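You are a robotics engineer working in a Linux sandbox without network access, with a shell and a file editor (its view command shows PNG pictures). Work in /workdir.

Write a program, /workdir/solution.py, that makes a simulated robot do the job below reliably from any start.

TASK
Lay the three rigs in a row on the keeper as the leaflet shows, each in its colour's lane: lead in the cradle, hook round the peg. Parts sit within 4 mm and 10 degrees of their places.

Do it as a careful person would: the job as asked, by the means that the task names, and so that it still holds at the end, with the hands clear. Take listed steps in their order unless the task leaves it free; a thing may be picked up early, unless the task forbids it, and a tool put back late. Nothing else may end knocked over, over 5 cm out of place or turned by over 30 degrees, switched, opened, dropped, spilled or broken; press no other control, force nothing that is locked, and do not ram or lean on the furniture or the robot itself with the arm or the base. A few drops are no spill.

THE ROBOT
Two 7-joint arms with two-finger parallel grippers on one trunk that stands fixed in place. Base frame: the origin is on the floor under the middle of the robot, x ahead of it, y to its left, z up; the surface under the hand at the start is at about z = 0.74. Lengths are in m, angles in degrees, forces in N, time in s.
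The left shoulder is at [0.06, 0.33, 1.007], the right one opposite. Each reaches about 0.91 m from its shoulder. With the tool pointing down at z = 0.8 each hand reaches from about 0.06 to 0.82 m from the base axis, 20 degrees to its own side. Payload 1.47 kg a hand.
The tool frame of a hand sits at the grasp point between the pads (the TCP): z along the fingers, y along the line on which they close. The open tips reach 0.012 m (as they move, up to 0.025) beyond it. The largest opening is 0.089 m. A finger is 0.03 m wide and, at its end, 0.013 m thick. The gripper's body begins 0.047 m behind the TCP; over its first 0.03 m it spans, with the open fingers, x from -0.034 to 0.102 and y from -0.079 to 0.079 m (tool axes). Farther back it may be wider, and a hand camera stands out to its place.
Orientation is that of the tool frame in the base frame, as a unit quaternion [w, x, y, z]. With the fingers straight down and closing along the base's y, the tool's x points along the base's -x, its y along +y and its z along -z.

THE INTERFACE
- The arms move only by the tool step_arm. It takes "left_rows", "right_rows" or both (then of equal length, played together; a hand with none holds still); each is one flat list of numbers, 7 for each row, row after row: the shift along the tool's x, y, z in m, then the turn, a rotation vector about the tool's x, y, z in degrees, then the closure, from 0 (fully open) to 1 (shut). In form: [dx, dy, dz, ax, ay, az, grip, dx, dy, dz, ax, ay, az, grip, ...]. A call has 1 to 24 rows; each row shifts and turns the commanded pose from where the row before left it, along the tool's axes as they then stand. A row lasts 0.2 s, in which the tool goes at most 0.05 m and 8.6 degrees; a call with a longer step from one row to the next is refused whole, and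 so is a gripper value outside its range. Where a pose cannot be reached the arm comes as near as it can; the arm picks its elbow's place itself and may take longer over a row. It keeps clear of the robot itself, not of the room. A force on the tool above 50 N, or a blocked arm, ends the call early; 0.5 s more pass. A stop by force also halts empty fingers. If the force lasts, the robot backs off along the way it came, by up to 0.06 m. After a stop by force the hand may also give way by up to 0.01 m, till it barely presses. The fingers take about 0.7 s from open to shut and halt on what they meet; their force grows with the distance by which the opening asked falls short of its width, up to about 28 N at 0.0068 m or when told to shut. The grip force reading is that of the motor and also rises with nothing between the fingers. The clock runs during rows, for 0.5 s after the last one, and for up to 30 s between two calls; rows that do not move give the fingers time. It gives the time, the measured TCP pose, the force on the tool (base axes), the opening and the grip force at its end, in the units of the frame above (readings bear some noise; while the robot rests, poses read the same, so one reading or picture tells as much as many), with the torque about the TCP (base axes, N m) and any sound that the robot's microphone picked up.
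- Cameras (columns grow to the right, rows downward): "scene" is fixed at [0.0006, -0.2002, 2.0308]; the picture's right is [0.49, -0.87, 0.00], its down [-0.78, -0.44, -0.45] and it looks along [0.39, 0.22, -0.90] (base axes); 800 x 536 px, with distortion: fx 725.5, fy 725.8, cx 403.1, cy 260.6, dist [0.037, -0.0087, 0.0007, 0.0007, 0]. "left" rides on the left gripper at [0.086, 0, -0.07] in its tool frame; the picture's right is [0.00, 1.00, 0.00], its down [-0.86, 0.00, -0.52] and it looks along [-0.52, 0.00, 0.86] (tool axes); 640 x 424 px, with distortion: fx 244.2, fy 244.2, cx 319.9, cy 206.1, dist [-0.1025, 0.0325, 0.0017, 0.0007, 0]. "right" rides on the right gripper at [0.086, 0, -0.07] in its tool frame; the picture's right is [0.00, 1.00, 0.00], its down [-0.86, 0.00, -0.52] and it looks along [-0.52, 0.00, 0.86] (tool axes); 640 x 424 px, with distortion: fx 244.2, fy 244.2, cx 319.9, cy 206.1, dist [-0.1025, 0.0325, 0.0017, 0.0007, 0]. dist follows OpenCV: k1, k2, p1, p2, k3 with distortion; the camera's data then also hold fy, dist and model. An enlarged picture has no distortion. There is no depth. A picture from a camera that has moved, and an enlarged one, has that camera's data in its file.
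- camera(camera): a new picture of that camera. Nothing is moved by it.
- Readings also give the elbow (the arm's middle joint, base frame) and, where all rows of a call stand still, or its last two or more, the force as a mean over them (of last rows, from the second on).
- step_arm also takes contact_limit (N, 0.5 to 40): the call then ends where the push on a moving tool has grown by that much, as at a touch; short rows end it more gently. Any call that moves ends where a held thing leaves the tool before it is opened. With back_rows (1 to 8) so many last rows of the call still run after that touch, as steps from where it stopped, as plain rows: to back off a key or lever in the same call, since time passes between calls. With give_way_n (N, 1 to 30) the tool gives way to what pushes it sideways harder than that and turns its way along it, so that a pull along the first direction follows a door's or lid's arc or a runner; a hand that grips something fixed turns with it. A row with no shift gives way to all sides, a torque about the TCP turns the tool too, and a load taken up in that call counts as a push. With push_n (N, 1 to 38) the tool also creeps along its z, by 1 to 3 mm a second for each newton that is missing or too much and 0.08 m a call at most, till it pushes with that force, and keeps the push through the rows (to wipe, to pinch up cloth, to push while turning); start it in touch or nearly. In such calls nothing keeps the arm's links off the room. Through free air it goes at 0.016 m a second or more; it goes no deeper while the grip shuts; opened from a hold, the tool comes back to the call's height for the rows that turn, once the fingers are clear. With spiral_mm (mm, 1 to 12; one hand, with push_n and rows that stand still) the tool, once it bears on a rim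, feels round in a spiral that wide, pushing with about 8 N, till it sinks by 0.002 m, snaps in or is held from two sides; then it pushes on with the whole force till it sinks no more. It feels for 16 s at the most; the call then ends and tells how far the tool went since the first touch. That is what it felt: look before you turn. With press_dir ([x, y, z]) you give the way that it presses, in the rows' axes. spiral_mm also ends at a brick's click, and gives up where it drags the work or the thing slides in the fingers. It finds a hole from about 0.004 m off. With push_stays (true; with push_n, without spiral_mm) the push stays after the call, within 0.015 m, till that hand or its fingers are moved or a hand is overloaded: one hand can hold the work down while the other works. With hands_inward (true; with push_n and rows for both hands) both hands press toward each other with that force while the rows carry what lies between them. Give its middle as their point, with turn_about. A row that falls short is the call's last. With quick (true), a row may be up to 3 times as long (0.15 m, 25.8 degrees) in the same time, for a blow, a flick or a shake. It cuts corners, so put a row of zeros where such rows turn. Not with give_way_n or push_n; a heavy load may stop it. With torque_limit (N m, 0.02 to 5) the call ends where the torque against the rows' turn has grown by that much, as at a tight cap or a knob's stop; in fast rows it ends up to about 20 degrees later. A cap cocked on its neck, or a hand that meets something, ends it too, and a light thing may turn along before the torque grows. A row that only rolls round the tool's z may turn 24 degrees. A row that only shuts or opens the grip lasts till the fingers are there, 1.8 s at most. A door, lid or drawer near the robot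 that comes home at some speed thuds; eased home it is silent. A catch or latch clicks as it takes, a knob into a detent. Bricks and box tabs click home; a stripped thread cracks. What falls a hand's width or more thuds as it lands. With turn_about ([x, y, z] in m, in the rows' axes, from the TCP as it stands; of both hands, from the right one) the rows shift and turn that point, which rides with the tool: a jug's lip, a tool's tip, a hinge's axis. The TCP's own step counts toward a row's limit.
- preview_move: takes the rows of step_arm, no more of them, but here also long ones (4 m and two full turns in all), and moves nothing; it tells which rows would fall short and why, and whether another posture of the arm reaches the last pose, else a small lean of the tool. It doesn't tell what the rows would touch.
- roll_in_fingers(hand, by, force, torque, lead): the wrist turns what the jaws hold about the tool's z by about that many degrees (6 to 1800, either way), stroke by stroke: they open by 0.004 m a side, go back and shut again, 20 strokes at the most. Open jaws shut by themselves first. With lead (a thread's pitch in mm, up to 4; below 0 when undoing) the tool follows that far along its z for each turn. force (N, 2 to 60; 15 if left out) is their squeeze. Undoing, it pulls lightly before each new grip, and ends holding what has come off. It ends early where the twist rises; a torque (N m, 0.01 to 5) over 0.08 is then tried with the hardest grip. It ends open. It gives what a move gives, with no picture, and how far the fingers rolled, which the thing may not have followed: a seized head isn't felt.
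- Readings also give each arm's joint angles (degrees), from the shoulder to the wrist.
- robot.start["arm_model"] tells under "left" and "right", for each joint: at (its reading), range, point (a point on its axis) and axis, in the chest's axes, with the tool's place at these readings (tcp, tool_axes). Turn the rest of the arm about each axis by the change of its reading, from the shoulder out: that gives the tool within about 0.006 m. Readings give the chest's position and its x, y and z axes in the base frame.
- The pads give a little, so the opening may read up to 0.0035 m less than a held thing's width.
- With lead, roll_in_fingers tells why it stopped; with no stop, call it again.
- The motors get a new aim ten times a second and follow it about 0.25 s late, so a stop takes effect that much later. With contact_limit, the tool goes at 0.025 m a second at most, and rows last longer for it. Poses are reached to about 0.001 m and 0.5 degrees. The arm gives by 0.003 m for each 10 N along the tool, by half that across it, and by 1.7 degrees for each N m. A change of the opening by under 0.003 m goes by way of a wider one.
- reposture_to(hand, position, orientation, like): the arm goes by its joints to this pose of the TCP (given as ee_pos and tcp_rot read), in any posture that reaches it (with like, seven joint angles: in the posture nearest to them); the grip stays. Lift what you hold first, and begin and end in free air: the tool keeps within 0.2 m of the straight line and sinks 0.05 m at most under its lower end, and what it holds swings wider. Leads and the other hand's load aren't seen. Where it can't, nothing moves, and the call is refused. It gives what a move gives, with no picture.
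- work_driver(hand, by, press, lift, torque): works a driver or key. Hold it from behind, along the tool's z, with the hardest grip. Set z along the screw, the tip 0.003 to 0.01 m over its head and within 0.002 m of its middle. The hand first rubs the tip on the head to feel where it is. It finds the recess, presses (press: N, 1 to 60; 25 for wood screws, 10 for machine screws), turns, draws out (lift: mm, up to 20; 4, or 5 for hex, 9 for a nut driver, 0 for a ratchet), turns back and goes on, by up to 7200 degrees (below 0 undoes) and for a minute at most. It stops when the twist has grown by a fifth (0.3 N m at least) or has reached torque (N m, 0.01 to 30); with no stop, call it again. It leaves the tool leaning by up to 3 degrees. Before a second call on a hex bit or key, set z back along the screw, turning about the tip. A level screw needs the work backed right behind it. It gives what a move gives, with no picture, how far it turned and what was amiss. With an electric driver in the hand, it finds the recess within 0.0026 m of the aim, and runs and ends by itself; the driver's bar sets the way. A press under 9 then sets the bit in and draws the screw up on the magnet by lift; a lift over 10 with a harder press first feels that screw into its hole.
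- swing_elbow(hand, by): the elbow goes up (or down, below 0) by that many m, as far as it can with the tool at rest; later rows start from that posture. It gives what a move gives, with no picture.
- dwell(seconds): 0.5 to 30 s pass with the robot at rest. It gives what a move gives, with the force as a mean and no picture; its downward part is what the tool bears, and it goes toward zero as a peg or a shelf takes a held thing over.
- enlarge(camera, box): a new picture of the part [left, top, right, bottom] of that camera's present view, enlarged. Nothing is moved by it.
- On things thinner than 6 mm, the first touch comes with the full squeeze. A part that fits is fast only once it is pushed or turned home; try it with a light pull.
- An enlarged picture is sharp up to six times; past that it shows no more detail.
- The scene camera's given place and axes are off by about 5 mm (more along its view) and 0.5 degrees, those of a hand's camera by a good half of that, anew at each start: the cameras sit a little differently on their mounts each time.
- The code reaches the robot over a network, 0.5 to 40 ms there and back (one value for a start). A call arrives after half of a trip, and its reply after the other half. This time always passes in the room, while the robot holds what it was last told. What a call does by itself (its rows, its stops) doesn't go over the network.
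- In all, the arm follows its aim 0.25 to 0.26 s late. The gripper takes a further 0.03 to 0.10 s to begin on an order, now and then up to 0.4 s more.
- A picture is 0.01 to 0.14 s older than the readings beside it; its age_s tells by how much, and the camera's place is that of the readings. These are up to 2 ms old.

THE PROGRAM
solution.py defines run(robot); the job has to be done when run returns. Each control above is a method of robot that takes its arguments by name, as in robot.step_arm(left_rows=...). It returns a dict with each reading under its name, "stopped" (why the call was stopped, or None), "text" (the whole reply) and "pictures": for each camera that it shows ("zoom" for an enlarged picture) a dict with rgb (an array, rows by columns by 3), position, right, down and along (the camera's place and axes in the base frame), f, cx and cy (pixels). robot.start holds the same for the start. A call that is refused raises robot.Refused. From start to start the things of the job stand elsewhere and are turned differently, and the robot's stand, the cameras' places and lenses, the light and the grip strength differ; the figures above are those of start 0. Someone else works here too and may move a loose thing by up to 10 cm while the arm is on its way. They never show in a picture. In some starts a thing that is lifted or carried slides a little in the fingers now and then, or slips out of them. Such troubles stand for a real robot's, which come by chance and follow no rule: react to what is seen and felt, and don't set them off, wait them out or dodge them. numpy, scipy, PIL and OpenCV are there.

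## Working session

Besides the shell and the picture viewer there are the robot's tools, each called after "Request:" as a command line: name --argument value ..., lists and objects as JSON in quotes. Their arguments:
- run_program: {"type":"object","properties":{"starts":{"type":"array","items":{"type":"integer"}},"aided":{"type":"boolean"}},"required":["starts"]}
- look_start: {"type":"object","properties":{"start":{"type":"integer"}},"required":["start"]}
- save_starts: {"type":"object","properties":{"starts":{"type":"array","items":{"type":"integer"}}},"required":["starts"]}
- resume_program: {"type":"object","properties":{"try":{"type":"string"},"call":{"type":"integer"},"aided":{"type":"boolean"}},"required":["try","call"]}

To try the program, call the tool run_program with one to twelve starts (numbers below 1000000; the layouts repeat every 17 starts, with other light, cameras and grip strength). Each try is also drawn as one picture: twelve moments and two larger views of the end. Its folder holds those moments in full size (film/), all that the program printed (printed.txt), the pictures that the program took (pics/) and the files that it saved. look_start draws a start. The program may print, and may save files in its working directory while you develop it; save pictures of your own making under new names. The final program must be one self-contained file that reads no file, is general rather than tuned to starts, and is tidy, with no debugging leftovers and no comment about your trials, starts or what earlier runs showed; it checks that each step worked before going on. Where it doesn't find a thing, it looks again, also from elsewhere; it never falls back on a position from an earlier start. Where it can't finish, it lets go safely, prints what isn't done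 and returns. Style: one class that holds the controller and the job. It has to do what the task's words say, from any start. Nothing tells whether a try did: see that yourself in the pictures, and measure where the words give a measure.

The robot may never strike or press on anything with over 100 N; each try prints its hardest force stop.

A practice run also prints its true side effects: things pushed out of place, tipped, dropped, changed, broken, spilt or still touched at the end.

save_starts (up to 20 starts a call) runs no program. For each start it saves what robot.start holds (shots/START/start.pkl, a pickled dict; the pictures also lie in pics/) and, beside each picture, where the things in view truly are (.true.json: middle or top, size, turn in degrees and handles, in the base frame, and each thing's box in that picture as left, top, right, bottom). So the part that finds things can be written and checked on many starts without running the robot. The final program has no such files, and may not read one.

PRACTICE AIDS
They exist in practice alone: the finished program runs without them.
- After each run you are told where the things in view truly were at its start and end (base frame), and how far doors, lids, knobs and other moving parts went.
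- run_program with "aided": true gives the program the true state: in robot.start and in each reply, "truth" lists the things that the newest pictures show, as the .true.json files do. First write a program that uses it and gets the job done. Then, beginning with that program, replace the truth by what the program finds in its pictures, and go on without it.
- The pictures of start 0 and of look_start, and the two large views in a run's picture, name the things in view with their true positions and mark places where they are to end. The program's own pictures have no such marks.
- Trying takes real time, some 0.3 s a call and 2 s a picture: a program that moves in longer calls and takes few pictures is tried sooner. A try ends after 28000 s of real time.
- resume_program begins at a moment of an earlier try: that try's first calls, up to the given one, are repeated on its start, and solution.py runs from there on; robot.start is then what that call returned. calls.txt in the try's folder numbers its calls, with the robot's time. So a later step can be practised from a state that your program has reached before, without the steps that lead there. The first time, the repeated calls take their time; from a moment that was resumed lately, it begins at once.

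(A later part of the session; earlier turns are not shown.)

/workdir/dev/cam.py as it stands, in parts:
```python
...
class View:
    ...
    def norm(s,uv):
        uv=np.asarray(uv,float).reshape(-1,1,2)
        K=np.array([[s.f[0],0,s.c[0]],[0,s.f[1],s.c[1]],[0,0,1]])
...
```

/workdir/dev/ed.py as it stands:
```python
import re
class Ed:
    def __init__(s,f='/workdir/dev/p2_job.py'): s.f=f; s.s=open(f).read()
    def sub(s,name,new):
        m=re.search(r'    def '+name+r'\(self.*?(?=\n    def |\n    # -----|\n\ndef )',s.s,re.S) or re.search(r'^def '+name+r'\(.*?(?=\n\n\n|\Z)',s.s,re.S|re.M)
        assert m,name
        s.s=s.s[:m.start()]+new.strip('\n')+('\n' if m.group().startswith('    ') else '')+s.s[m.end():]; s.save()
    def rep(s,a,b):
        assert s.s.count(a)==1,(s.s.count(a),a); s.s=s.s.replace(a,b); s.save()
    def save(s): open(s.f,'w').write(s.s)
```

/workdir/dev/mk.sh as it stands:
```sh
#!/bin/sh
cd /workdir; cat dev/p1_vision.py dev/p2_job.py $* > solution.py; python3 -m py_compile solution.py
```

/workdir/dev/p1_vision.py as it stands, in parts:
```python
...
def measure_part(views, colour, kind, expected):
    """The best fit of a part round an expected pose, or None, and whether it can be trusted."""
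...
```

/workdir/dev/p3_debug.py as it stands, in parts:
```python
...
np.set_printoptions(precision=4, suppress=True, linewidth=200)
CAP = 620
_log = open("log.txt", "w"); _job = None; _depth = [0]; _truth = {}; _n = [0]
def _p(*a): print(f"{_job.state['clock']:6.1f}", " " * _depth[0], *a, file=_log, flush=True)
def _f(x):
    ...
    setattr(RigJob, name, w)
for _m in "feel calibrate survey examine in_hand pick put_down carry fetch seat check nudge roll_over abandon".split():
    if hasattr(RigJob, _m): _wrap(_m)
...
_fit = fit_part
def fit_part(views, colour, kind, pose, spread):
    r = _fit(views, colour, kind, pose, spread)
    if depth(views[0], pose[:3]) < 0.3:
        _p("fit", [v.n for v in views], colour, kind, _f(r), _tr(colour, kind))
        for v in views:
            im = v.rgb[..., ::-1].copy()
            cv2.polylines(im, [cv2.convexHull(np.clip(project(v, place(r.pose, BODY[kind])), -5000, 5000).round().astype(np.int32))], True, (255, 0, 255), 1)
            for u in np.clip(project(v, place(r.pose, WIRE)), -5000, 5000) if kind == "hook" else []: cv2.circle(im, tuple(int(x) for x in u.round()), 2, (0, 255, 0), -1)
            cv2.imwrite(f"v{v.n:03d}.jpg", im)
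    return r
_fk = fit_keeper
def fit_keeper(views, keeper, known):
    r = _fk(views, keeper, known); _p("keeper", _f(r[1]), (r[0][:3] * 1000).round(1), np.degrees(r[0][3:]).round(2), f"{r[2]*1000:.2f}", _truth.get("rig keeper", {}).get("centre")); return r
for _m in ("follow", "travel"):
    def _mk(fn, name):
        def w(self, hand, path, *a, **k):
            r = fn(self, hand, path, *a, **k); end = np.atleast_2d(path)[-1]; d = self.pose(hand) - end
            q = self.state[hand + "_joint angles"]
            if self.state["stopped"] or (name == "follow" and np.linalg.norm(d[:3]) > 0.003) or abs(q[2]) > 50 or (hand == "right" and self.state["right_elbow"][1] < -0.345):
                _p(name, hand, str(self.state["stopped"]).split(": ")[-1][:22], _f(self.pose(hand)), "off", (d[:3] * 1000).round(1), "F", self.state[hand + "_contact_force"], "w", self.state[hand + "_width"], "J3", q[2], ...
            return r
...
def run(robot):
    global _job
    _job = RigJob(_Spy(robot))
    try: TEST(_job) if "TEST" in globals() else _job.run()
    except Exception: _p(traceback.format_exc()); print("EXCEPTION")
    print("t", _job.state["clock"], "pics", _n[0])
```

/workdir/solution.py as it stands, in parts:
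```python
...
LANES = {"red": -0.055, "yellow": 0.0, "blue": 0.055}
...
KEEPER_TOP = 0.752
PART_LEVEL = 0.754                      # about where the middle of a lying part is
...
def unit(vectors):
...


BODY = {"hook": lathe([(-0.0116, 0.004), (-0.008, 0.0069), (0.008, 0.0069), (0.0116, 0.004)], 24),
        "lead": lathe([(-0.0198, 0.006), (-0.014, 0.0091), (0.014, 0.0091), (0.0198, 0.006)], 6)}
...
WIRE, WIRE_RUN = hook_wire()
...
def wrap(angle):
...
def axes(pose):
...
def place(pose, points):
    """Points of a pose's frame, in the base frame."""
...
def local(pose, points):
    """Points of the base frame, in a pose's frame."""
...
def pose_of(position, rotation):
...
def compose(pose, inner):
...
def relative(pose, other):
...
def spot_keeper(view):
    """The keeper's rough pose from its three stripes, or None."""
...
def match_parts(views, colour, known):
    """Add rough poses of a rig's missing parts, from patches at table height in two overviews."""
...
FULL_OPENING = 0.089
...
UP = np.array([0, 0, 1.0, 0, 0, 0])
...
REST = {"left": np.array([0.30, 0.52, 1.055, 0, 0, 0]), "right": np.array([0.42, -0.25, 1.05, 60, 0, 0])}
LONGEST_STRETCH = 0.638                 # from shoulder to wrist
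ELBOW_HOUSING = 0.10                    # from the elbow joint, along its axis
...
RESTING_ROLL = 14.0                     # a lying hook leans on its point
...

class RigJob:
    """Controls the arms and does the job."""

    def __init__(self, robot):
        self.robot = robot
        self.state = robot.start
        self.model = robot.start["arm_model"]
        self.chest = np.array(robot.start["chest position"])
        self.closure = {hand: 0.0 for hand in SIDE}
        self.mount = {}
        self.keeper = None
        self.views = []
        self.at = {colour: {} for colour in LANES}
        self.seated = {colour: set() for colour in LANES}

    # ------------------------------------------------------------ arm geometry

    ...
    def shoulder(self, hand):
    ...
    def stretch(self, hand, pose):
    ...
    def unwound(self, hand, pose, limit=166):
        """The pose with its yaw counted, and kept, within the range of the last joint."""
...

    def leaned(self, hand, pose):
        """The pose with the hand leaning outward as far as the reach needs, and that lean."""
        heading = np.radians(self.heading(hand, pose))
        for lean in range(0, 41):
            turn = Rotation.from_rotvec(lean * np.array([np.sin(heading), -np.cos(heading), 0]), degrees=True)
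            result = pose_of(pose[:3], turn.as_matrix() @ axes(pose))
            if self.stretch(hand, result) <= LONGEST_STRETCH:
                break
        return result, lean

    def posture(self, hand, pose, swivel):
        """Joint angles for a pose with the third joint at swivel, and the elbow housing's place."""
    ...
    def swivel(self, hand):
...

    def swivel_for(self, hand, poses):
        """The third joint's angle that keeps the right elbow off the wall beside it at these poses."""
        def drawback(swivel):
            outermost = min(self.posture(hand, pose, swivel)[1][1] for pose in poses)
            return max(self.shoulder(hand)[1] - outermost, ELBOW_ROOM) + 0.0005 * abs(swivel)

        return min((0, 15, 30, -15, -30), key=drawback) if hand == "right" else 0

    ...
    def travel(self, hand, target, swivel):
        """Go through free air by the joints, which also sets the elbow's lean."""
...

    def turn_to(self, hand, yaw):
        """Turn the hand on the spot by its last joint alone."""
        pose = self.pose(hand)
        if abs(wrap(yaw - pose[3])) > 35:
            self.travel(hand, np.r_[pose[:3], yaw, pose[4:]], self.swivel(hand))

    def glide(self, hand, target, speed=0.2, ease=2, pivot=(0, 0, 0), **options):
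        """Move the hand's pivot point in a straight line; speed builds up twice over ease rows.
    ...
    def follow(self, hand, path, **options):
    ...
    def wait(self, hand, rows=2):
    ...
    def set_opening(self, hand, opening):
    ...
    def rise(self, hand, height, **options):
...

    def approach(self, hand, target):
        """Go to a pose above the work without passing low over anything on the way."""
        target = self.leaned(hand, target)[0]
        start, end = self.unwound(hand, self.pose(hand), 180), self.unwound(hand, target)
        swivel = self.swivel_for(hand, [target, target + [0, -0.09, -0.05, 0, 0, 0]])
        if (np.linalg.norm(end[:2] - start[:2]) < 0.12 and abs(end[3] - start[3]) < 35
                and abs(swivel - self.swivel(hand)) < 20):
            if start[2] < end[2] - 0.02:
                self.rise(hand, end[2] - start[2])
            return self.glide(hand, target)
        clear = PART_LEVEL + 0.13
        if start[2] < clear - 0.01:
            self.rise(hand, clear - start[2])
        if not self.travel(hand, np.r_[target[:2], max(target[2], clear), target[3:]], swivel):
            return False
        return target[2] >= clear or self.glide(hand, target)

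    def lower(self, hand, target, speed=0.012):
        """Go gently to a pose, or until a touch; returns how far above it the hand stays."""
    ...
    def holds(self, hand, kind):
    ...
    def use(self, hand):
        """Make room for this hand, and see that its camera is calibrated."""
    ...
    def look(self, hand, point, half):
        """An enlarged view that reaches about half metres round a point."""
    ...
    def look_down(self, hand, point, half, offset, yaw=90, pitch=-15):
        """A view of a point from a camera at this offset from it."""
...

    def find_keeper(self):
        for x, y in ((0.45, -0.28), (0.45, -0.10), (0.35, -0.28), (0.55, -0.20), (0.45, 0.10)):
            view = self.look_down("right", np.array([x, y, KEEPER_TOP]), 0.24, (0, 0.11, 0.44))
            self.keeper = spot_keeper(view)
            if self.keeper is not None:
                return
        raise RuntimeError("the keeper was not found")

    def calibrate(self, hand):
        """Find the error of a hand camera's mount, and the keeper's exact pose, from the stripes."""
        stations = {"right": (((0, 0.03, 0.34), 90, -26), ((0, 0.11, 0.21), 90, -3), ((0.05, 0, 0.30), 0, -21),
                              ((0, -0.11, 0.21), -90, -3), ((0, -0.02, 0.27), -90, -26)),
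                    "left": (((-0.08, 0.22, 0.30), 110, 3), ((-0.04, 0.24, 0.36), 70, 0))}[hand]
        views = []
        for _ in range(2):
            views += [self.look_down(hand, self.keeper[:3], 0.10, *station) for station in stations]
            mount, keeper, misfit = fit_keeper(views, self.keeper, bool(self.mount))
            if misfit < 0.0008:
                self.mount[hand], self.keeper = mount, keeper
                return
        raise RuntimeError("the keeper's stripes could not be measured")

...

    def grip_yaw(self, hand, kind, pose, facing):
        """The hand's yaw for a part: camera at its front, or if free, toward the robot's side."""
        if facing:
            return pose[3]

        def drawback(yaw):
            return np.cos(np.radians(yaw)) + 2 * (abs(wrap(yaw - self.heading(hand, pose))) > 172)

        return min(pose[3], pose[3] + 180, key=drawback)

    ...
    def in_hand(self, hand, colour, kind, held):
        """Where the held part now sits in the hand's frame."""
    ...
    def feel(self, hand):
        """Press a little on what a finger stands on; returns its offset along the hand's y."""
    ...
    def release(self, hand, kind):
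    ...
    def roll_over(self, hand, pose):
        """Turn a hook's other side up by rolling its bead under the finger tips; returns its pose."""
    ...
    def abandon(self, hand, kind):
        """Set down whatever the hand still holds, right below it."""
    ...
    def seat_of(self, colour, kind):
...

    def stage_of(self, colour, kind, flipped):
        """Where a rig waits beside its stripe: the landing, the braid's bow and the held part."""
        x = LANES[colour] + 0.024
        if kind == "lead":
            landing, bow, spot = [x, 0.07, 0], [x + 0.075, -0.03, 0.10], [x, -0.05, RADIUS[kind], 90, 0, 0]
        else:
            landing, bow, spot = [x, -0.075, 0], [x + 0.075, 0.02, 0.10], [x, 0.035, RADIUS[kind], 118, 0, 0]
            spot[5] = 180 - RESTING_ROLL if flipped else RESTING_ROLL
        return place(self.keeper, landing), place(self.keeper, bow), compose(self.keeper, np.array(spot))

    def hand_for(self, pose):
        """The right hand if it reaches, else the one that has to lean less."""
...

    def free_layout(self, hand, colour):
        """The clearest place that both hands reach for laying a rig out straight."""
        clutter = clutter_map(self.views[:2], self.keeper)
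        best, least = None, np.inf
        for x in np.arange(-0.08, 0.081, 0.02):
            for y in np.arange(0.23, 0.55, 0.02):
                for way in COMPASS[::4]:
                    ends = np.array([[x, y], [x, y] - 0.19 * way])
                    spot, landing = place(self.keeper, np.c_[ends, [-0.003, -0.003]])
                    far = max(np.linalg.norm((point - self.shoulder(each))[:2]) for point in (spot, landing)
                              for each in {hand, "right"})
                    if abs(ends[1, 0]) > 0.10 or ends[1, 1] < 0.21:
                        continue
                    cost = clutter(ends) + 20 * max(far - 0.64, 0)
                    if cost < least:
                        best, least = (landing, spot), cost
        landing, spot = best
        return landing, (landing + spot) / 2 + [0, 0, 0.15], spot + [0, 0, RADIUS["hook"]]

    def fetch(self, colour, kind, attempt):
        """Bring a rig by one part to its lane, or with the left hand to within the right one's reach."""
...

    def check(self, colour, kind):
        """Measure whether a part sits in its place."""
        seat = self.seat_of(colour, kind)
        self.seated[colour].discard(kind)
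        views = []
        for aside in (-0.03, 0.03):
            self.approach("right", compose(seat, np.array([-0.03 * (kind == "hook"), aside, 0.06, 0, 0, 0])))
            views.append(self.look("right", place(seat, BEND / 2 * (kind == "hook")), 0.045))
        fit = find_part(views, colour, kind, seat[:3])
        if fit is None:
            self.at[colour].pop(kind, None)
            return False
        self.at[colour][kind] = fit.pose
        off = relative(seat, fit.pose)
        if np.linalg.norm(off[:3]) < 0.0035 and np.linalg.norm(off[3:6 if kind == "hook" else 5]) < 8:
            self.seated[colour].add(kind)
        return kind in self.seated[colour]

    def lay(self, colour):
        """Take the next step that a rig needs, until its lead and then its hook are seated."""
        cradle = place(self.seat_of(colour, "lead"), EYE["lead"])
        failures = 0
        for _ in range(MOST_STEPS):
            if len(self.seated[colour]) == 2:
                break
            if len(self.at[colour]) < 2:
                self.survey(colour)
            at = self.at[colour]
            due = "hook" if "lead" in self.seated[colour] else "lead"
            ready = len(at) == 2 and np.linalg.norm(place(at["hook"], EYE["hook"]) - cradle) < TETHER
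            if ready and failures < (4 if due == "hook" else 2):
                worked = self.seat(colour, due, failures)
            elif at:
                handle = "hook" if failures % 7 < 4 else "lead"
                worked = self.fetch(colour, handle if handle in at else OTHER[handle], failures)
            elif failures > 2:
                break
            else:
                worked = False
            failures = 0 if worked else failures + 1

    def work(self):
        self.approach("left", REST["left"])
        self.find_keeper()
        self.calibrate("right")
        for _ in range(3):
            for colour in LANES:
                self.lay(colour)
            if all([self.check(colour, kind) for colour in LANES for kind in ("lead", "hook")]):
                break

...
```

```bash
cd /workdir && cat > /tmp/e.py <<'E'
import sys,re; sys.path.insert(0,'/workdir/dev')
from ed import Ed
e=Ed()
a=e.s.index('LONGEST_STRETCH = '); b=e.s.index('class RigJob')
e.s=e.s[:a]+'''STRETCH = (0.172, 0.638)                # least and most from shoulder to wrist
ELBOW_HOUSING = 0.10                    # from the elbow joint, along its axis
CAMERA_REACH = 0.115                    # from the hand's axis
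WALL_GAP = 0.21                         # from the keeper's middle, past the cradles
LEAFLET_GAP = 0.19                      # from the keeper's middle, past the blue lane

OTHER = {"hook": "lead", "lead": "hook"}
DIAMETER = {"hook": 0.014, "lead": 0.018}
RADIUS = {"hook": 0.007, "lead": 0.008}                 # height of a lying part's axis
WIDTH = {"hook": (0.010, 0.017), "lead": (0.013, 0.022)}  # openings that mean it is held
EYE = {"hook": np.array([-0.020, 0, 0]), "lead": np.array([0.025, 0, 0])}
HANG = {"hook": 0.252, "lead": 0.273}   # how far the rest of the rig hangs below the held part's eye
TOPPLE = {"hook": [(0.207, 0.14)], "lead": [(0.05, 0.255), (0.12, 0.19)]}  # run and height of that eye
SEAT = {"hook": np.array([0, 0.104, 0.007, 90, 0, 0]), "lead": np.array([0, -0.1205, 0.008, 90, 0, 0])}
POST_TOP = {"hook": 0.010, "lead": 0.012}
BEND = np.array([0.032, -0.012, 0])     # middle of the hook's bend
MOST_STEPS = 24                         # for one rig


'''+e.s[b:]
e.rep('''        self.keeper = None
        self.views = []
''','''        self.keeper = None
        self.wall = self.shoulder("right")[1] - 0.16
        self.leaflet = np.inf
        self.views = []
        self.misses = 0
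''')
e.sub('leaned','''
    def leaned(self, hand, pose):
        """The pose with the hand leaning out or in as far as the reach needs, and that lean."""
        heading = np.radians(self.heading(hand, pose))
        axis = np.array([np.sin(heading), -np.cos(heading), 0]) * np.sign(self.stretch(hand, pose) - STRETCH[0])
        for lean in range(0, 41):
            result = pose_of(pose[:3], Rotation.from_rotvec(lean * axis, degrees=True).as_matrix() @ axes(pose))
            if STRETCH[0] <= self.stretch(hand, result) <= STRETCH[1]:
                break
        return result, lean
''')
e.sub('swivel_for','''
    def crowding(self, hand, poses, swivel):
        """How far the elbow comes into a wide margin before the wall, at these poses."""
        if hand == "left":
            return 0.0
        return max(0.0, self.wall + 0.11 - min(self.posture(hand, pose, swivel)[1][1] for pose in poses))

    def swivel_for(self, hand, poses):
        """The third joint's angle that keeps the elbow off the wall at these poses."""
        return min((0, 15, 30, -15, -30), key=lambda swivel: self.crowding(hand, poses, swivel) + 3e-4 * abs(swivel))

    def must_swivel(self, hand, poses):
        now = self.crowding(hand, poses, self.swivel(hand))
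        return abs(self.swivel(hand)) > 45 or (
            now > 0.04 and now > self.crowding(hand, poses, self.swivel_for(hand, poses)) + 0.01)

    def camera_is_clear(self, pose):
        """Whether the camera of a low hand at this pose stays off the wall and the leaflet."""
        x, y, _ = place(np.r_[pose[:4], 0, 0], [CAMERA_REACH, 0, 0])
        return y > self.wall + 0.015 and x < max(self.leaflet, pose[0] + 0.04)
''')
e.rep('''    def turn_to(self, hand, yaw):''','''    def mind_elbow(self, hand, poses):
        """Lean the elbow away from the wall, with the hand at rest, if these poses need it."""
        for _ in range(2):
            if self.must_swivel(hand, poses):
                now = self.swivel(hand)
                self.travel(hand, self.pose(hand), np.clip(self.swivel_for(hand, poses), now - 32, now + 32))

    def turn_to(self, hand, yaw):''')
e.sub('approach','''
    def approach(self, hand, target):
        """Go to a pose above the work without passing low over anything on the way."""
        target = self.leaned(hand, np.r_[target[0], max(target[1], self.wall + 0.087), target[2:]])[0]
        start, end = self.unwound(hand, self.pose(hand), 180), self.unwound(hand, target)
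        ahead = [target, target - 0.05 * UP]
        if (np.linalg.norm(end[:2] - start[:2]) < 0.12 and abs(end[3] - start[3]) < 35
                and not self.must_swivel(hand, ahead)):
            if start[2] < end[2] - 0.02:
                self.rise(hand, end[2] - start[2])
            return self.glide(hand, target)
        clear = PART_LEVEL + 0.13
        if start[2] < clear - 0.01:
            self.rise(hand, clear - start[2])
        if not self.travel(hand, np.r_[target[:2], max(target[2], clear), target[3:]], self.swivel_for(hand, ahead)):
            return False
        return target[2] >= clear or self.glide(hand, target)
''')
e.sub('find_keeper','''
    def find_keeper(self):
        """Search for the keeper, and measure it along with the right camera's mount."""
        for x, y in ((0.45, -0.28), (0.45, -0.10), (0.35, -0.28), (0.55, -0.20), (0.45, 0.10)):
            keeper = spot_keeper(self.look_down("right", np.array([x, y, KEEPER_TOP]), 0.24, (0, 0.11, 0.44)))
            if keeper is not None:
                if self.keeper is None:
                    self.wall, self.leaflet = keeper[1] - WALL_GAP, keeper[0] + LEAFLET_GAP
                self.keeper = keeper
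                return self.calibrate("right")
        raise RuntimeError("the keeper was not found")
''')
e.rep('''            mount, keeper, misfit = fit_keeper(views, self.keeper, bool(self.mount))
''','''            free = ("mount", "keeper") if hand == "right" else ("mount",)
            mount, keeper, misfit = fit_keeper(views, np.zeros(6), self.keeper, free)
''')
e.sub('survey','''
    def follow_keeper(self):
        """Take up the keeper's new place if it has been moved; False if it is not in view."""
        view = self.look("right", self.keeper[:3], 0.19)
        for start in (self.keeper, spot_keeper(view)):
            if start is not None:
                _, keeper, misfit = fit_keeper([view], self.mount["right"], np.r_[start[:2], self.keeper[2],
                                                                                 start[3:]], ("keeper",))
                if misfit < 0.0006:
                    moved = relative(self.keeper, keeper)
                    if np.linalg.norm(moved[:2]) + 0.0025 * abs(moved[3]) > 0.0015:
                        self.keeper = keeper
                    return True
        return False

    def survey(self, colour):
        """Search for the parts of a rig whose place is not known, first round the one that is."""
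        self.use("right")
        self.views = []
        spots = place(self.keeper, [[x, y, 0] for y in (0.41, 0.10, 0.55, 0.26, -0.04) for x in (-0.06, 0.06)])
        for known in self.at[colour].values():
            spots = spots[np.argsort(np.linalg.norm(spots - known[:3], axis=1))[:6]]
        for spot in spots:
            self.views.append(self.look_down("right", spot, 0.25, (0, 0.02, 0.46)))
            found = match_parts(self.views, colour, self.at[colour])
            if len(found) == 2:
                break
        self.at[colour] = found
        # On its own stripe a hook shows only by its wire.
        for y in (0.055, 0, -0.055):
            if "hook" not in found and "lead" in self.seated[colour]:
                found["hook"] = compose(self.keeper, np.array([LANES[colour], y, RADIUS["hook"], 90, 0, 0]))
                self.examine("right", colour, "hook")
''')
e.sub('grip_yaw','''
    def grip_yaw(self, pose):
        """The hand's yaw for a part: with the camera at its front, if there is room for it."""
        return pose[3] if self.camera_is_clear(pose) else pose[3] + 180
''')
e.sub('examine','''
    def examine(self, hand, colour, kind):
        """Measure a lying part from close by and stay above it; None if it is not there."""
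        pose = self.at[colour].pop(kind)
        for _ in range(2):
            yaw, views = self.grip_yaw(pose), []
            for aside in (0.045 if np.sin(np.radians(yaw)) > 0 else -0.045, 0):
                self.approach(hand, compose(np.r_[pose[:3], yaw, 0, 0], np.array([-0.025, aside, 0.06, 0, 0, 0])))
                views.append(self.look(hand, place(pose, BEND / 3 * (kind == "hook")), 0.065))
            fit, sure = measure_part(views, colour, kind, pose)
            if sure:
                self.at[colour][kind] = fit.pose
                return fit.pose
            if fit is None or fit.wire < 0.4:
                break
            pose = np.r_[fit.pose[:2], pose[2], fit.pose[3:]]
        return None
''')
e.sub('pick','''
    def pick(self, hand, kind, pose, bite):
        """Pinch a part with the tips bite below its axis, or as deep as they get.

        After a miss it opens less and grips elsewhere along the part, to get past its neighbours.
        Returns the part's pose in the hand, or None, and the side on which a finger met something.
        """
        gap, shift = ((0.014, 0), (0.008, -0.005), (0.008, 0.005))[self.misses % 3]
        yaw = self.grip_yaw(pose)
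        along = np.sign(np.cos(np.radians(yaw - pose[3])))
        roll = 7 if kind == "hook" else np.clip(pose[5], -10, 10)
        grip = np.r_[place(pose, [shift, 0, 0]), yaw, along * np.clip(pose[4], -12, 12) / 2, along * roll]
        grip = compose(self.leaned(hand, grip)[0], -bite * UP)
        self.closure[hand] = 1 - (DIAMETER[kind] + gap) / FULL_OPENING
        self.turn_to(hand, yaw)
        reached, side = -np.inf, 0
        if self.glide(hand, compose(grip, 0.02 * UP), speed=0.12):
            reached = bite - self.lower(hand, grip)
        if reached > -0.006:
            if reached < bite / 2:
                side = np.sign(self.feel(hand))
            if reached < bite - 0.001:
                self.follow(hand, [self.pose(hand) + 0.0006 * UP])
            self.set_opening(hand, 0)
            self.wait(hand)
        if not self.holds(hand, kind):
            self.misses += 1
            self.release(hand, kind)
            return None, 0
        self.misses = 0
        held = relative(self.pose(hand), pose)
        return np.r_[held[0], 0, held[2], 0 if along > 0 else 180, held[4:]], side
''')
e.sub('nudge','''
    def shift(self, hand, colour, kind, held, side):
        """Move a badly held part a little way, to where it can be gripped better."""
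        pose = compose(self.pose(hand), held)
        if (np.abs(local(self.keeper, pose[:3])[:2]) < [0.11, 0.18]).all():
            spot = compose(self.keeper, np.array([LANES[colour] + 0.022, -0.05 if kind == "lead" else 0.035,
                                                  RADIUS[kind], 90, 0, 0]))
        else:
            spot = np.r_[place(np.r_[pose[:3], self.pose(hand)[3], 0, 0], [0, -0.024 * side, 0]), pose[3], 0, 0]
        self.rise(hand, 0.025, speed=0.04)
        self.turn_to(hand, spot[3] - held[3])
        self.put_down(hand, colour, kind, held, spot)
''')
e.sub('put_down','''
    def put_down(self, hand, colour, kind, held, spot):
        """Lay the held part at a level pose; a hook is tilted toward its resting roll."""
        resting = 0.0
        if kind == "hook":
            resting = 180 - RESTING_ROLL if abs(wrap(held[5] - RESTING_ROLL)) > 105 else RESTING_ROLL
        along = np.cos(np.radians(held[3]))
        tilt = along * np.array([np.clip(-held[4], -15, 15), np.clip(wrap(resting - held[5]), -30, 30)])
        target = np.r_[spot[:3], spot[3] - held[3], tilt]
        target = compose(self.leaned(hand, target)[0], np.r_[-held[:3], 0, 0, 0])
        fingers = place(target, [[x, y, 0] for x in (-0.015, 0.015) for y in (-0.026, 0.026)])
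        part = place(compose(target, held), np.vstack([BODY[kind]] + [WIRE] * (kind == "hook")))
        target[2] += spot[2] - RADIUS[kind] - min(fingers[:, 2].min(), part[:, 2].min())
        self.glide(hand, target + 0.02 * UP, speed=0.1)
        if self.holds(hand, kind):
            self.lower(hand, target - 0.012 * UP)
            self.rise(hand, 0.001)
        self.at[colour].pop(kind, None)
        if self.holds(hand, kind):
            self.at[colour][kind] = compose(self.pose(hand), held)
        self.release(hand, kind)
''')
e.sub('carry','''
    def move_eye(self, hand, kind, held, yaw, legs, **options):
        """Move the held part's eye along legs of point, speed and ease; False if it is lost or stopped."""
        eye = place(held, EYE[kind])
        for point, speed, ease in legs:
            target = compose(self.leaned(hand, np.r_[point, yaw, 0, 0])[0], np.r_[-eye, 0, 0, 0])
            self.mind_elbow(hand, [target])
            if not (self.holds(hand, kind) and self.glide(hand, target, speed, ease, eye, **options)):
                return False
        return self.holds(hand, kind)

    def hoist(self, hand, colour, kind, held, yaw, goal):
        """Lift a rig by the held part till the other one hangs free, and carry it to above a point.

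        Moves with the rig hanging are eased over one period of its swing, so that it does not swing.
        """
        start = place(compose(self.pose(hand), held), EYE[kind])
        below = self.at[colour].get(OTHER[kind], start)[:3].copy()
        out = below[:2] - self.shoulder(hand)[:2]
        below[:2] -= unit(out) * max(np.linalg.norm(out) - 0.64, 0)
        self.at[colour], self.seated[colour] = {}, set()
        if not self.move_eye(hand, kind, held, self.pose(hand)[3],
                             [(start + [0, 0, 0.04], 0.05, 2), (below + [0, 0, 0.17], 0.12, 2)]):
            return False
        turned = compose(np.r_[below + [0, 0, 0.17], yaw, 0, 0], np.r_[-place(held, EYE[kind]), 0, 0, 0])
        high = KEEPER_TOP + HANG[kind] + 0.05
        route = [(np.r_[below[:2], high], 0.05, 5)]
        if below[1] > goal[1] + 0.2:
            route += [(np.r_[goal[0], goal[1] + 0.15, high], 0.2, 5)]
        return (self.travel(hand, turned, self.swivel_for(hand, [turned]))
                and self.move_eye(hand, kind, held, yaw, route + [(np.r_[goal[:2], high], 0.2, 5)]))

    def land(self, hand, colour, kind, held, landing, spot):
        """Lay the hanging part down so that it falls toward a pose, and bring the held one above that pose."""
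        way = unit((spot[:3] - landing) * [1, 1, 0])
        aside = np.array([abs(way[1]), -way[0] * np.sign(way[1]), 0])
        eye = place(spot, EYE[kind])
        route = [(landing - 0.008 * way + [0, 0, HANG[kind] + 0.008], 0.06, 5)]
        route += [(landing + run * way + [0, 0, height], 0.06, 2) for run, height in TOPPLE[kind]]
        route += [((landing + eye) / 2 + 0.03 * way + 0.045 * aside + [0, 0, 0.08], 0.1, 2),
                  (eye + [0, 0, 0.04], 0.08, 2)]
        if not self.move_eye(hand, kind, held, spot[3] - held[3], route):
            return False
        heading = np.degrees(np.arctan2(way[1], way[0])) + 180 * (kind == "lead")
        self.at[colour][OTHER[kind]] = np.r_[landing + 0.04 * way + [0, 0, 0.007], heading, 0, 0]
        return True
''')
e.sub('stage_of','''
    def stage_of(self, colour, kind):
        """Where a rig is laid beside its stripe: the hanging part's landing and the held part's pose."""
        x, end = LANES[colour] + 0.022, 1 if kind == "lead" else -1
        spot = np.array([x, -0.05 if kind == "lead" else 0.035, RADIUS[kind], 90, 0, 0])
        return place(self.keeper, [x, 0.078 * end, 0]), compose(self.keeper, spot)
''')
e.rep('''            spot = compose(self.keeper, np.array([LANES[colour] + 0.022, -0.05 if kind == "lead" else 0.035,
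                                                  RADIUS[kind], 90, 0, 0]))
''','''            spot = self.stage_of(colour, kind)[1]
''')
e.rep('def free_layout(self, hand, colour):','def free_layout(self, hand, kind):')
e.rep('''        landing, spot = best
        return landing, (landing + spot) / 2 + [0, 0, 0.15], spot + [0, 0, RADIUS["hook"]]
''','''        landing, spot = best
        x, y, _ = (landing - spot) * np.sign(EYE[kind][0])
        return landing, np.r_[spot + [0, 0, RADIUS[kind]], np.degrees(np.arctan2(y, x)), 0, 0]
''')
e.sub('fetch','''
    def fetch(self, colour, kind):
        """Bring a rig by one part to its lane, or with the left hand to within the right one's reach.

        A lead that is held the right way round goes straight into its cradle.
        """
        hand = self.hand_for(self.at[colour][kind])
        self.use(hand)
        pose = self.examine(hand, colour, kind)
        held, side = (None, 0) if pose is None else self.pick(hand, kind, pose, 0.004)
        if held is None:
            return False
        if side:
            self.seated[colour] = set()
            self.shift(hand, colour, kind, held, side)
            return False
        landing, spot = self.stage_of(colour, kind) if hand == "right" else self.free_layout(hand, kind)
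        direct = hand == "right" and kind == "lead" and held[3] == 0
        carried = self.hoist(hand, colour, kind, held, spot[3] - held[3], landing)
        if carried and hand == "right":
            direct = self.follow_keeper() and direct
            landing, spot = self.stage_of(colour, kind)
        if not (carried and self.land(hand, colour, kind, held, landing, spot)):
            self.abandon(hand, kind)
            return False
        if direct:
            return self.set_in(colour, kind, held)
        self.put_down(hand, colour, kind, held, spot)
        return kind in self.at[colour]
''')
e.sub('seat','''
    def seat_hook(self, colour):
        """Take the hook of a rig whose lead is seated and lay it round its peg."""
        self.use("right")
        pose = self.examine("right", colour, "hook")
        if pose is None:
            return False
        if abs(wrap(pose[5])) > 60:
            self.at[colour]["hook"] = self.roll_over("right", pose)
            return False
        held, side = self.pick("right", "hook", pose, 0.002)
        if held is None:
            return False
        # On an arc round the lead the braid is lifted off any post that it lies behind.
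        seat = self.seat_of(colour, "hook")
        start = place(compose(self.pose("right"), held), EYE["hook"])
        arc = place(self.keeper, [[LANES[colour], y, z] for y, z in ((0.015, 0.14), (0.068, 0.095), (0.084, 0.04))])
        if not side and held[3] == 0 and self.move_eye("right", "hook", held, self.pose("right")[3],
                                                       [(start + [0, 0, 0.04], 0.06, 2), (arc[0], 0.12, 2)]):
            self.turn_to("right", seat[3])
            if self.move_eye("right", "hook", held, seat[3], [(point, 0.025, 1) for point in arc[1:]],
                             contact_limit=2.5):
                return self.set_in(colour, "hook", held)
        self.shift("right", colour, "hook", held, side)
        return False

    def set_in(self, colour, kind, held):
        """Set the part that the right hand holds near its place into it, and check the result."""
        seat = self.seat_of(colour, kind)

        def hand_pose():
            """With the tips on the posts; a hook's bend dips over the peg."""
            hand = np.r_[seat[:3], seat[3] - held[3], np.clip(-held[4:], -5, 5)]
            point, goal = np.zeros(3), seat[:3]
            if kind == "hook":
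                hand[4:] = np.clip(6 - held[4], -5, 12), np.clip(2 - held[5], -8, 8)
                point, goal = BEND, place(seat, BEND)
            hand[:2] += (goal - place(compose(hand, held), point))[:2]
            hand[2] = self.keeper[2] + POST_TOP[kind]
            return hand

        self.at[colour].pop(kind, None)
        self.mind_elbow("right", [hand_pose()])
        self.glide("right", hand_pose() + 0.018 * UP, speed=0.06)
        if self.holds("right", kind):
            held = self.in_hand("right", colour, kind, held)
            self.glide("right", hand_pose() + 0.014 * UP, speed=0.05)
            self.lower("right", hand_pose() - 0.001 * UP, speed=0.008)
        self.release("right", kind)
        return self.check(colour, kind)
''')
e.sub('check','''
    def check(self, colour, kind):
        """Measure whether a part sits in its place."""
        self.seated[colour].discard(kind)
        self.at[colour].pop(kind, None)
        views = []
        for aside in (-0.03, 0.03):
            seat = self.seat_of(colour, kind)
            self.approach("right", compose(seat, np.array([0.03 if kind == "lead" else -0.03, aside, 0.06, 0, 0, 0])))
            views.append(self.look("right", place(seat, BEND / 2 * (kind == "hook")), 0.045))
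        fit, sure = measure_part(views, colour, kind, seat)
        if fit is not None:
            self.at[colour][kind] = fit.pose
        off = relative(seat, fit.pose) if sure else np.full(6, np.inf)
        # The dark gap between peg and wire makes a seated hook look rolled.
        if np.linalg.norm(off[:3]) < 0.0035 and np.linalg.norm(off[3:5]) < 8 and abs(off[5]) < (
                18 if kind == "hook" else 9):
            self.seated[colour].add(kind)
            return True
        if not self.follow_keeper():
            self.find_keeper()
        return not np.allclose(self.seat_of(colour, kind), seat, atol=1e-3) and self.check(colour, kind)
''')
e.sub('lay','''
    def lay(self, colour):
        """Take the next step that a rig needs, until its lead and then its hook are seated."""
        failures = 0
        for _ in range(MOST_STEPS):
            if len(self.seated[colour]) == 2:
                break
            if len(self.at[colour]) < 2:
                self.survey(colour)
            at = self.at[colour]
            if "lead" in self.seated[colour] and "hook" in at and failures % 8 < 6:
                worked = self.seat_hook(colour)
            elif at:
                handle = "hook" if failures % 8 in (4, 5) else "lead"
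                worked = self.fetch(colour, handle if handle in at else OTHER[handle])
            elif failures > 2:
                break
            else:
                worked = False
            failures = 0 if worked else failures + 1
''')
e.rep('''        self.find_keeper()
        self.calibrate("right")
        for _ in range(3):''','''        self.find_keeper()
        for _ in range(3):''')
e.save()
d=Ed('/workdir/dev/p3_debug.py')
d.rep('"feel calibrate survey examine in_hand pick put_down carry fetch seat check nudge roll_over abandon"','"feel calibrate survey examine in_hand pick put_down hoist land fetch seat_hook set_in check shift roll_over abandon follow_keeper"')
d.rep('''def fit_part(views, colour, kind, pose, spread):
    r = _fit(views, colour, kind, pose, spread)''','''def fit_part(views, colour, kind, pose, *a):
    r = _fit(views, colour, kind, pose, *a)''')
d.rep('''def fit_keeper(views, keeper, known):
    r = _fk(views, keeper, known); _p("keeper", _f(r[1]),''','''def fit_keeper(views, *a):
    r = _fk(views, *a); _p("keeper", views[-1].n, _f(r[1]),''')
d.rep('''or (hand == "right" and self.state["right_elbow"][1] < -0.345):''','''or (hand == "right" and self.crowding(hand, [self.pose(hand)], q[2]) > 0.062):''')
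d.rep('''"el", self.state[hand + "_elbow"][1])''','''"cr %.3f" % self.crowding(hand, [self.pose(hand)], q[2]))''')
d.rep('''    print("t", _job.state["clock"], "pics", _n[0])''','''    print("t", _job.state["clock"], "pics", _n[0], {c: sorted(s) for c, s in _job.seated.items()})''')
d.rep('CAP = 620','CAP = 900')
E
python3 /tmp/e.py && cat > dev/p4_red.py <<'E'
CAP = 330
def TEST(j):
    j.approach("left", REST["left"]); j.find_keeper()
    j.lay("red"); j.lay("yellow")
E
dev/mk.sh dev/p3_debug.py dev/p4_red.py; python3 -m pyflakes solution.py 2>/dev/null | head
```

```text
(no output)
```

Request:
run_program --starts '[5,7,9,16]' --aided true

```text
start 5: the program ran to its end; ended at 337 s after 217 calls; force stops 0; side effects: yellow rig lead is still touched; picture: runs/013_start5/film.png
truly, at the start (base frame, m): red beaded hook middle [0.378, 0.147, 0.754], turned 139.0 degrees; red lead weight middle [0.451, 0.034, 0.757], turned 177.0 degrees; yellow beaded hook middle [0.349, 0.243, 0.745], turned 1.0 degrees; yellow lead weight middle [0.526, 0.132, 0.748], turned -119.0 degrees; blue beaded hook middle [0.287, 0.153, 0.754], turned 73.0 degrees; blue lead weight middle [0.354, 0.017, 0.758], turned 129.0 degrees; rig parts board middle [0.339, 0.065, 0.747], turned -89.0 degrees; red rig braid middle [0.409, 0.095, 0.75]; blue rig braid middle [0.334, 0.087, 0.75]; yellow rig braid middle [0.466, 0.207, 0.743]; rig leaflet middle [0.722, -0.117, 0.873], turned -98.0 degrees; rig keeper middle [0.36, -0.33, 0.753], turned -90.0 degrees
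truly, at the end (base frame, m): red beaded hook middle [0.307, -0.213, 0.759], turned -89.0 degrees; red lead weight middle [0.296, -0.446, 0.76], turned -91.0 degrees; yellow beaded hook middle [0.382, -0.2, 0.842], turned -73.0 degrees; yellow lead weight middle [0.375, -0.275, 1.075], turned -90.0 degrees; blue beaded hook middle [0.286, 0.152, 0.754], turned 72.0 degrees; blue lead weight middle [0.354, 0.017, 0.758], turned 129.0 degrees; yellow rig braid middle [0.375, -0.23, 0.975]; rig keeper middle [0.359, -0.33, 0.753], turned -90.0 degrees; red rig braid middle [0.296, -0.331, 0.753]
EXCEPTION
t 337.0 pics 37 {'red': ['hook', 'lead'], 'yellow': [], 'blue': []}

start 7: the program ran to its end; ended at 350 s after 252 calls; force stops 1, the hardest at 50 N; side effects: none; picture: runs/013_start7/film.png
truly, at the start (base frame, m): red beaded hook middle [0.541, 0.171, 0.754], turned -140.0 degrees; red lead weight middle [0.596, 0.085, 0.757], turned -20.0 degrees; yellow beaded hook middle [0.342, 0.203, 0.745], turned 134.0 degrees; yellow lead weight middle [0.439, 0.095, 0.757], turned -145.0 degrees; blue beaded hook middle [0.464, 0.178, 0.754], turned -36.0 degrees; blue lead weight middle [0.46, 0.04, 0.757], turned -151.0 degrees; rig keeper middle [0.51, -0.28, 0.753], turned -90.0 degrees; yellow rig braid middle [0.385, 0.159, 0.745]; blue rig braid middle [0.51, 0.097, 0.75]; rig parts board middle [0.539, 0.097, 0.747], turned -91.0 degrees; red rig braid middle [0.558, 0.11, 0.75]
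truly, at the end (base frame, m): red beaded hook middle [0.457, -0.164, 0.759], turned -90.0 degrees; red lead weight middle [0.448, -0.398, 0.76], turned -90.0 degrees; yellow beaded hook middle [0.527, -0.224, 0.761], turned -65.0 degrees; yellow lead weight middle [0.503, -0.398, 0.76], turned -89.0 degrees; blue beaded hook middle [0.46, 0.184, 0.754], turned -84.0 degrees; blue lead weight middle [0.46, 0.04, 0.757], turned -151.0 degrees; red rig braid middle [0.45, -0.286, 0.753]; rig keeper middle [0.51, -0.28, 0.753], turned -90.0 degrees; yellow rig braid middle [0.551, -0.308, 0.753]; blue rig braid middle [0.498, 0.099, 0.751]; rig parts board middle [0.539, 0.097, 0.747], turned -91.0 degrees; rig leaflet middle [0.901, -0.118, 0.873], turned -86.0 degrees
EXCEPTION
t 350.4 pics 39 {'red': ['hook', 'lead'], 'yellow': ['lead'], 'blue': []}

start 9: the program ran to its end; ended at 332 s after 269 calls; force stops 0; side effects: none; picture: runs/013_start9/film.png
truly, at the start (base frame, m): red beaded hook middle [0.527, 0.146, 0.754], turned 140.0 degrees; red lead weight middle [0.601, 0.033, 0.757], turned 166.0 degrees; yellow beaded hook middle [0.413, 0.154, 0.745], turned -108.0 degrees; yellow lead weight middle [0.395, 0.012, 0.748], turned 139.0 degrees; blue beaded hook middle [0.57, 0.263, 0.745], turned -77.0 degrees; blue lead weight middle [0.607, 0.132, 0.757], turned 180.0 degrees; yellow rig braid middle [0.423, 0.062, 0.745]; rig parts board middle [0.579, 0.045, 0.747], turned -94.0 degrees; red rig braid middle [0.558, 0.092, 0.75]; rig keeper middle [0.51, -0.33, 0.753], turned -90.0 degrees; blue rig braid middle [0.574, 0.149, 0.75]
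truly, at the end (base frame, m): red beaded hook middle [0.455, -0.293, 0.757], turned -26.0 degrees; red lead weight middle [0.448, -0.449, 0.761], turned -86.0 degrees; yellow beaded hook middle [0.413, 0.154, 0.745], turned -108.0 degrees; yellow lead weight middle [0.395, 0.012, 0.748], turned 139.0 degrees; blue beaded hook middle [0.571, 0.264, 0.745], turned -107.0 degrees; blue lead weight middle [0.607, 0.132, 0.757], turned 180.0 degrees; rig keeper middle [0.509, -0.333, 0.753], turned -89.0 degrees; red rig braid middle [0.444, -0.36, 0.754]; rig parts board middle [0.579, 0.045, 0.747], turned -94.0 degrees; yellow rig braid middle [0.423, 0.062, 0.745]; rig leaflet middle [0.889, -0.12, 0.873], turned -83.0 degrees
EXCEPTION
t 332.1 pics 40 {'red': [], 'yellow': [], 'blue': []}

start 16: the program ran to its end; ended at 338 s after 263 calls; force stops 0; side effects: none; picture: runs/013_start16/film.png
truly, at the start (base frame, m): red beaded hook middle [0.381, 0.148, 0.754], turned 153.0 degrees; red lead weight middle [0.448, 0.037, 0.757], turned -93.0 degrees; yellow beaded hook middle [0.398, 0.21, 0.75], turned 120.0 degrees; yellow lead weight middle [0.503, 0.062, 0.753], turned -27.0 degrees; blue beaded hook middle [0.261, 0.09, 0.754], turned 121.0 degrees; blue lead weight middle [0.31, -0.012, 0.757], turned 156.0 degrees; yellow rig braid middle [0.428, 0.154, 0.748]; red rig braid middle [0.396, 0.094, 0.75]; rig keeper middle [0.36, -0.33, 0.753], turned -90.0 degrees; rig parts board middle [0.351, 0.023, 0.747], turned -91.0 degrees; blue rig braid middle [0.314, 0.066, 0.75]; rig leaflet middle [0.731, -0.232, 0.873], turned -99.0 degrees
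truly, at the end (base frame, m): red beaded hook middle [0.307, -0.219, 0.759], turned -87.0 degrees; red lead weight middle [0.303, -0.453, 0.76], turned -89.0 degrees; yellow beaded hook middle [0.383, -0.274, 0.757], turned -73.0 degrees; yellow lead weight middle [0.358, -0.452, 0.76], turned -90.0 degrees; blue beaded hook middle [0.261, 0.09, 0.754], turned 120.0 degrees; blue lead weight middle [0.31, -0.012, 0.757], turned 156.0 degrees; yellow rig braid middle [0.39, -0.378, 0.756]; red rig braid middle [0.278, -0.34, 0.75]; rig keeper middle [0.362, -0.334, 0.753], turned -89.0 degrees
EXCEPTION
t 337.8 pics 47 {'red': ['hook', 'lead'], 'yellow': [], 'blue': []}
```

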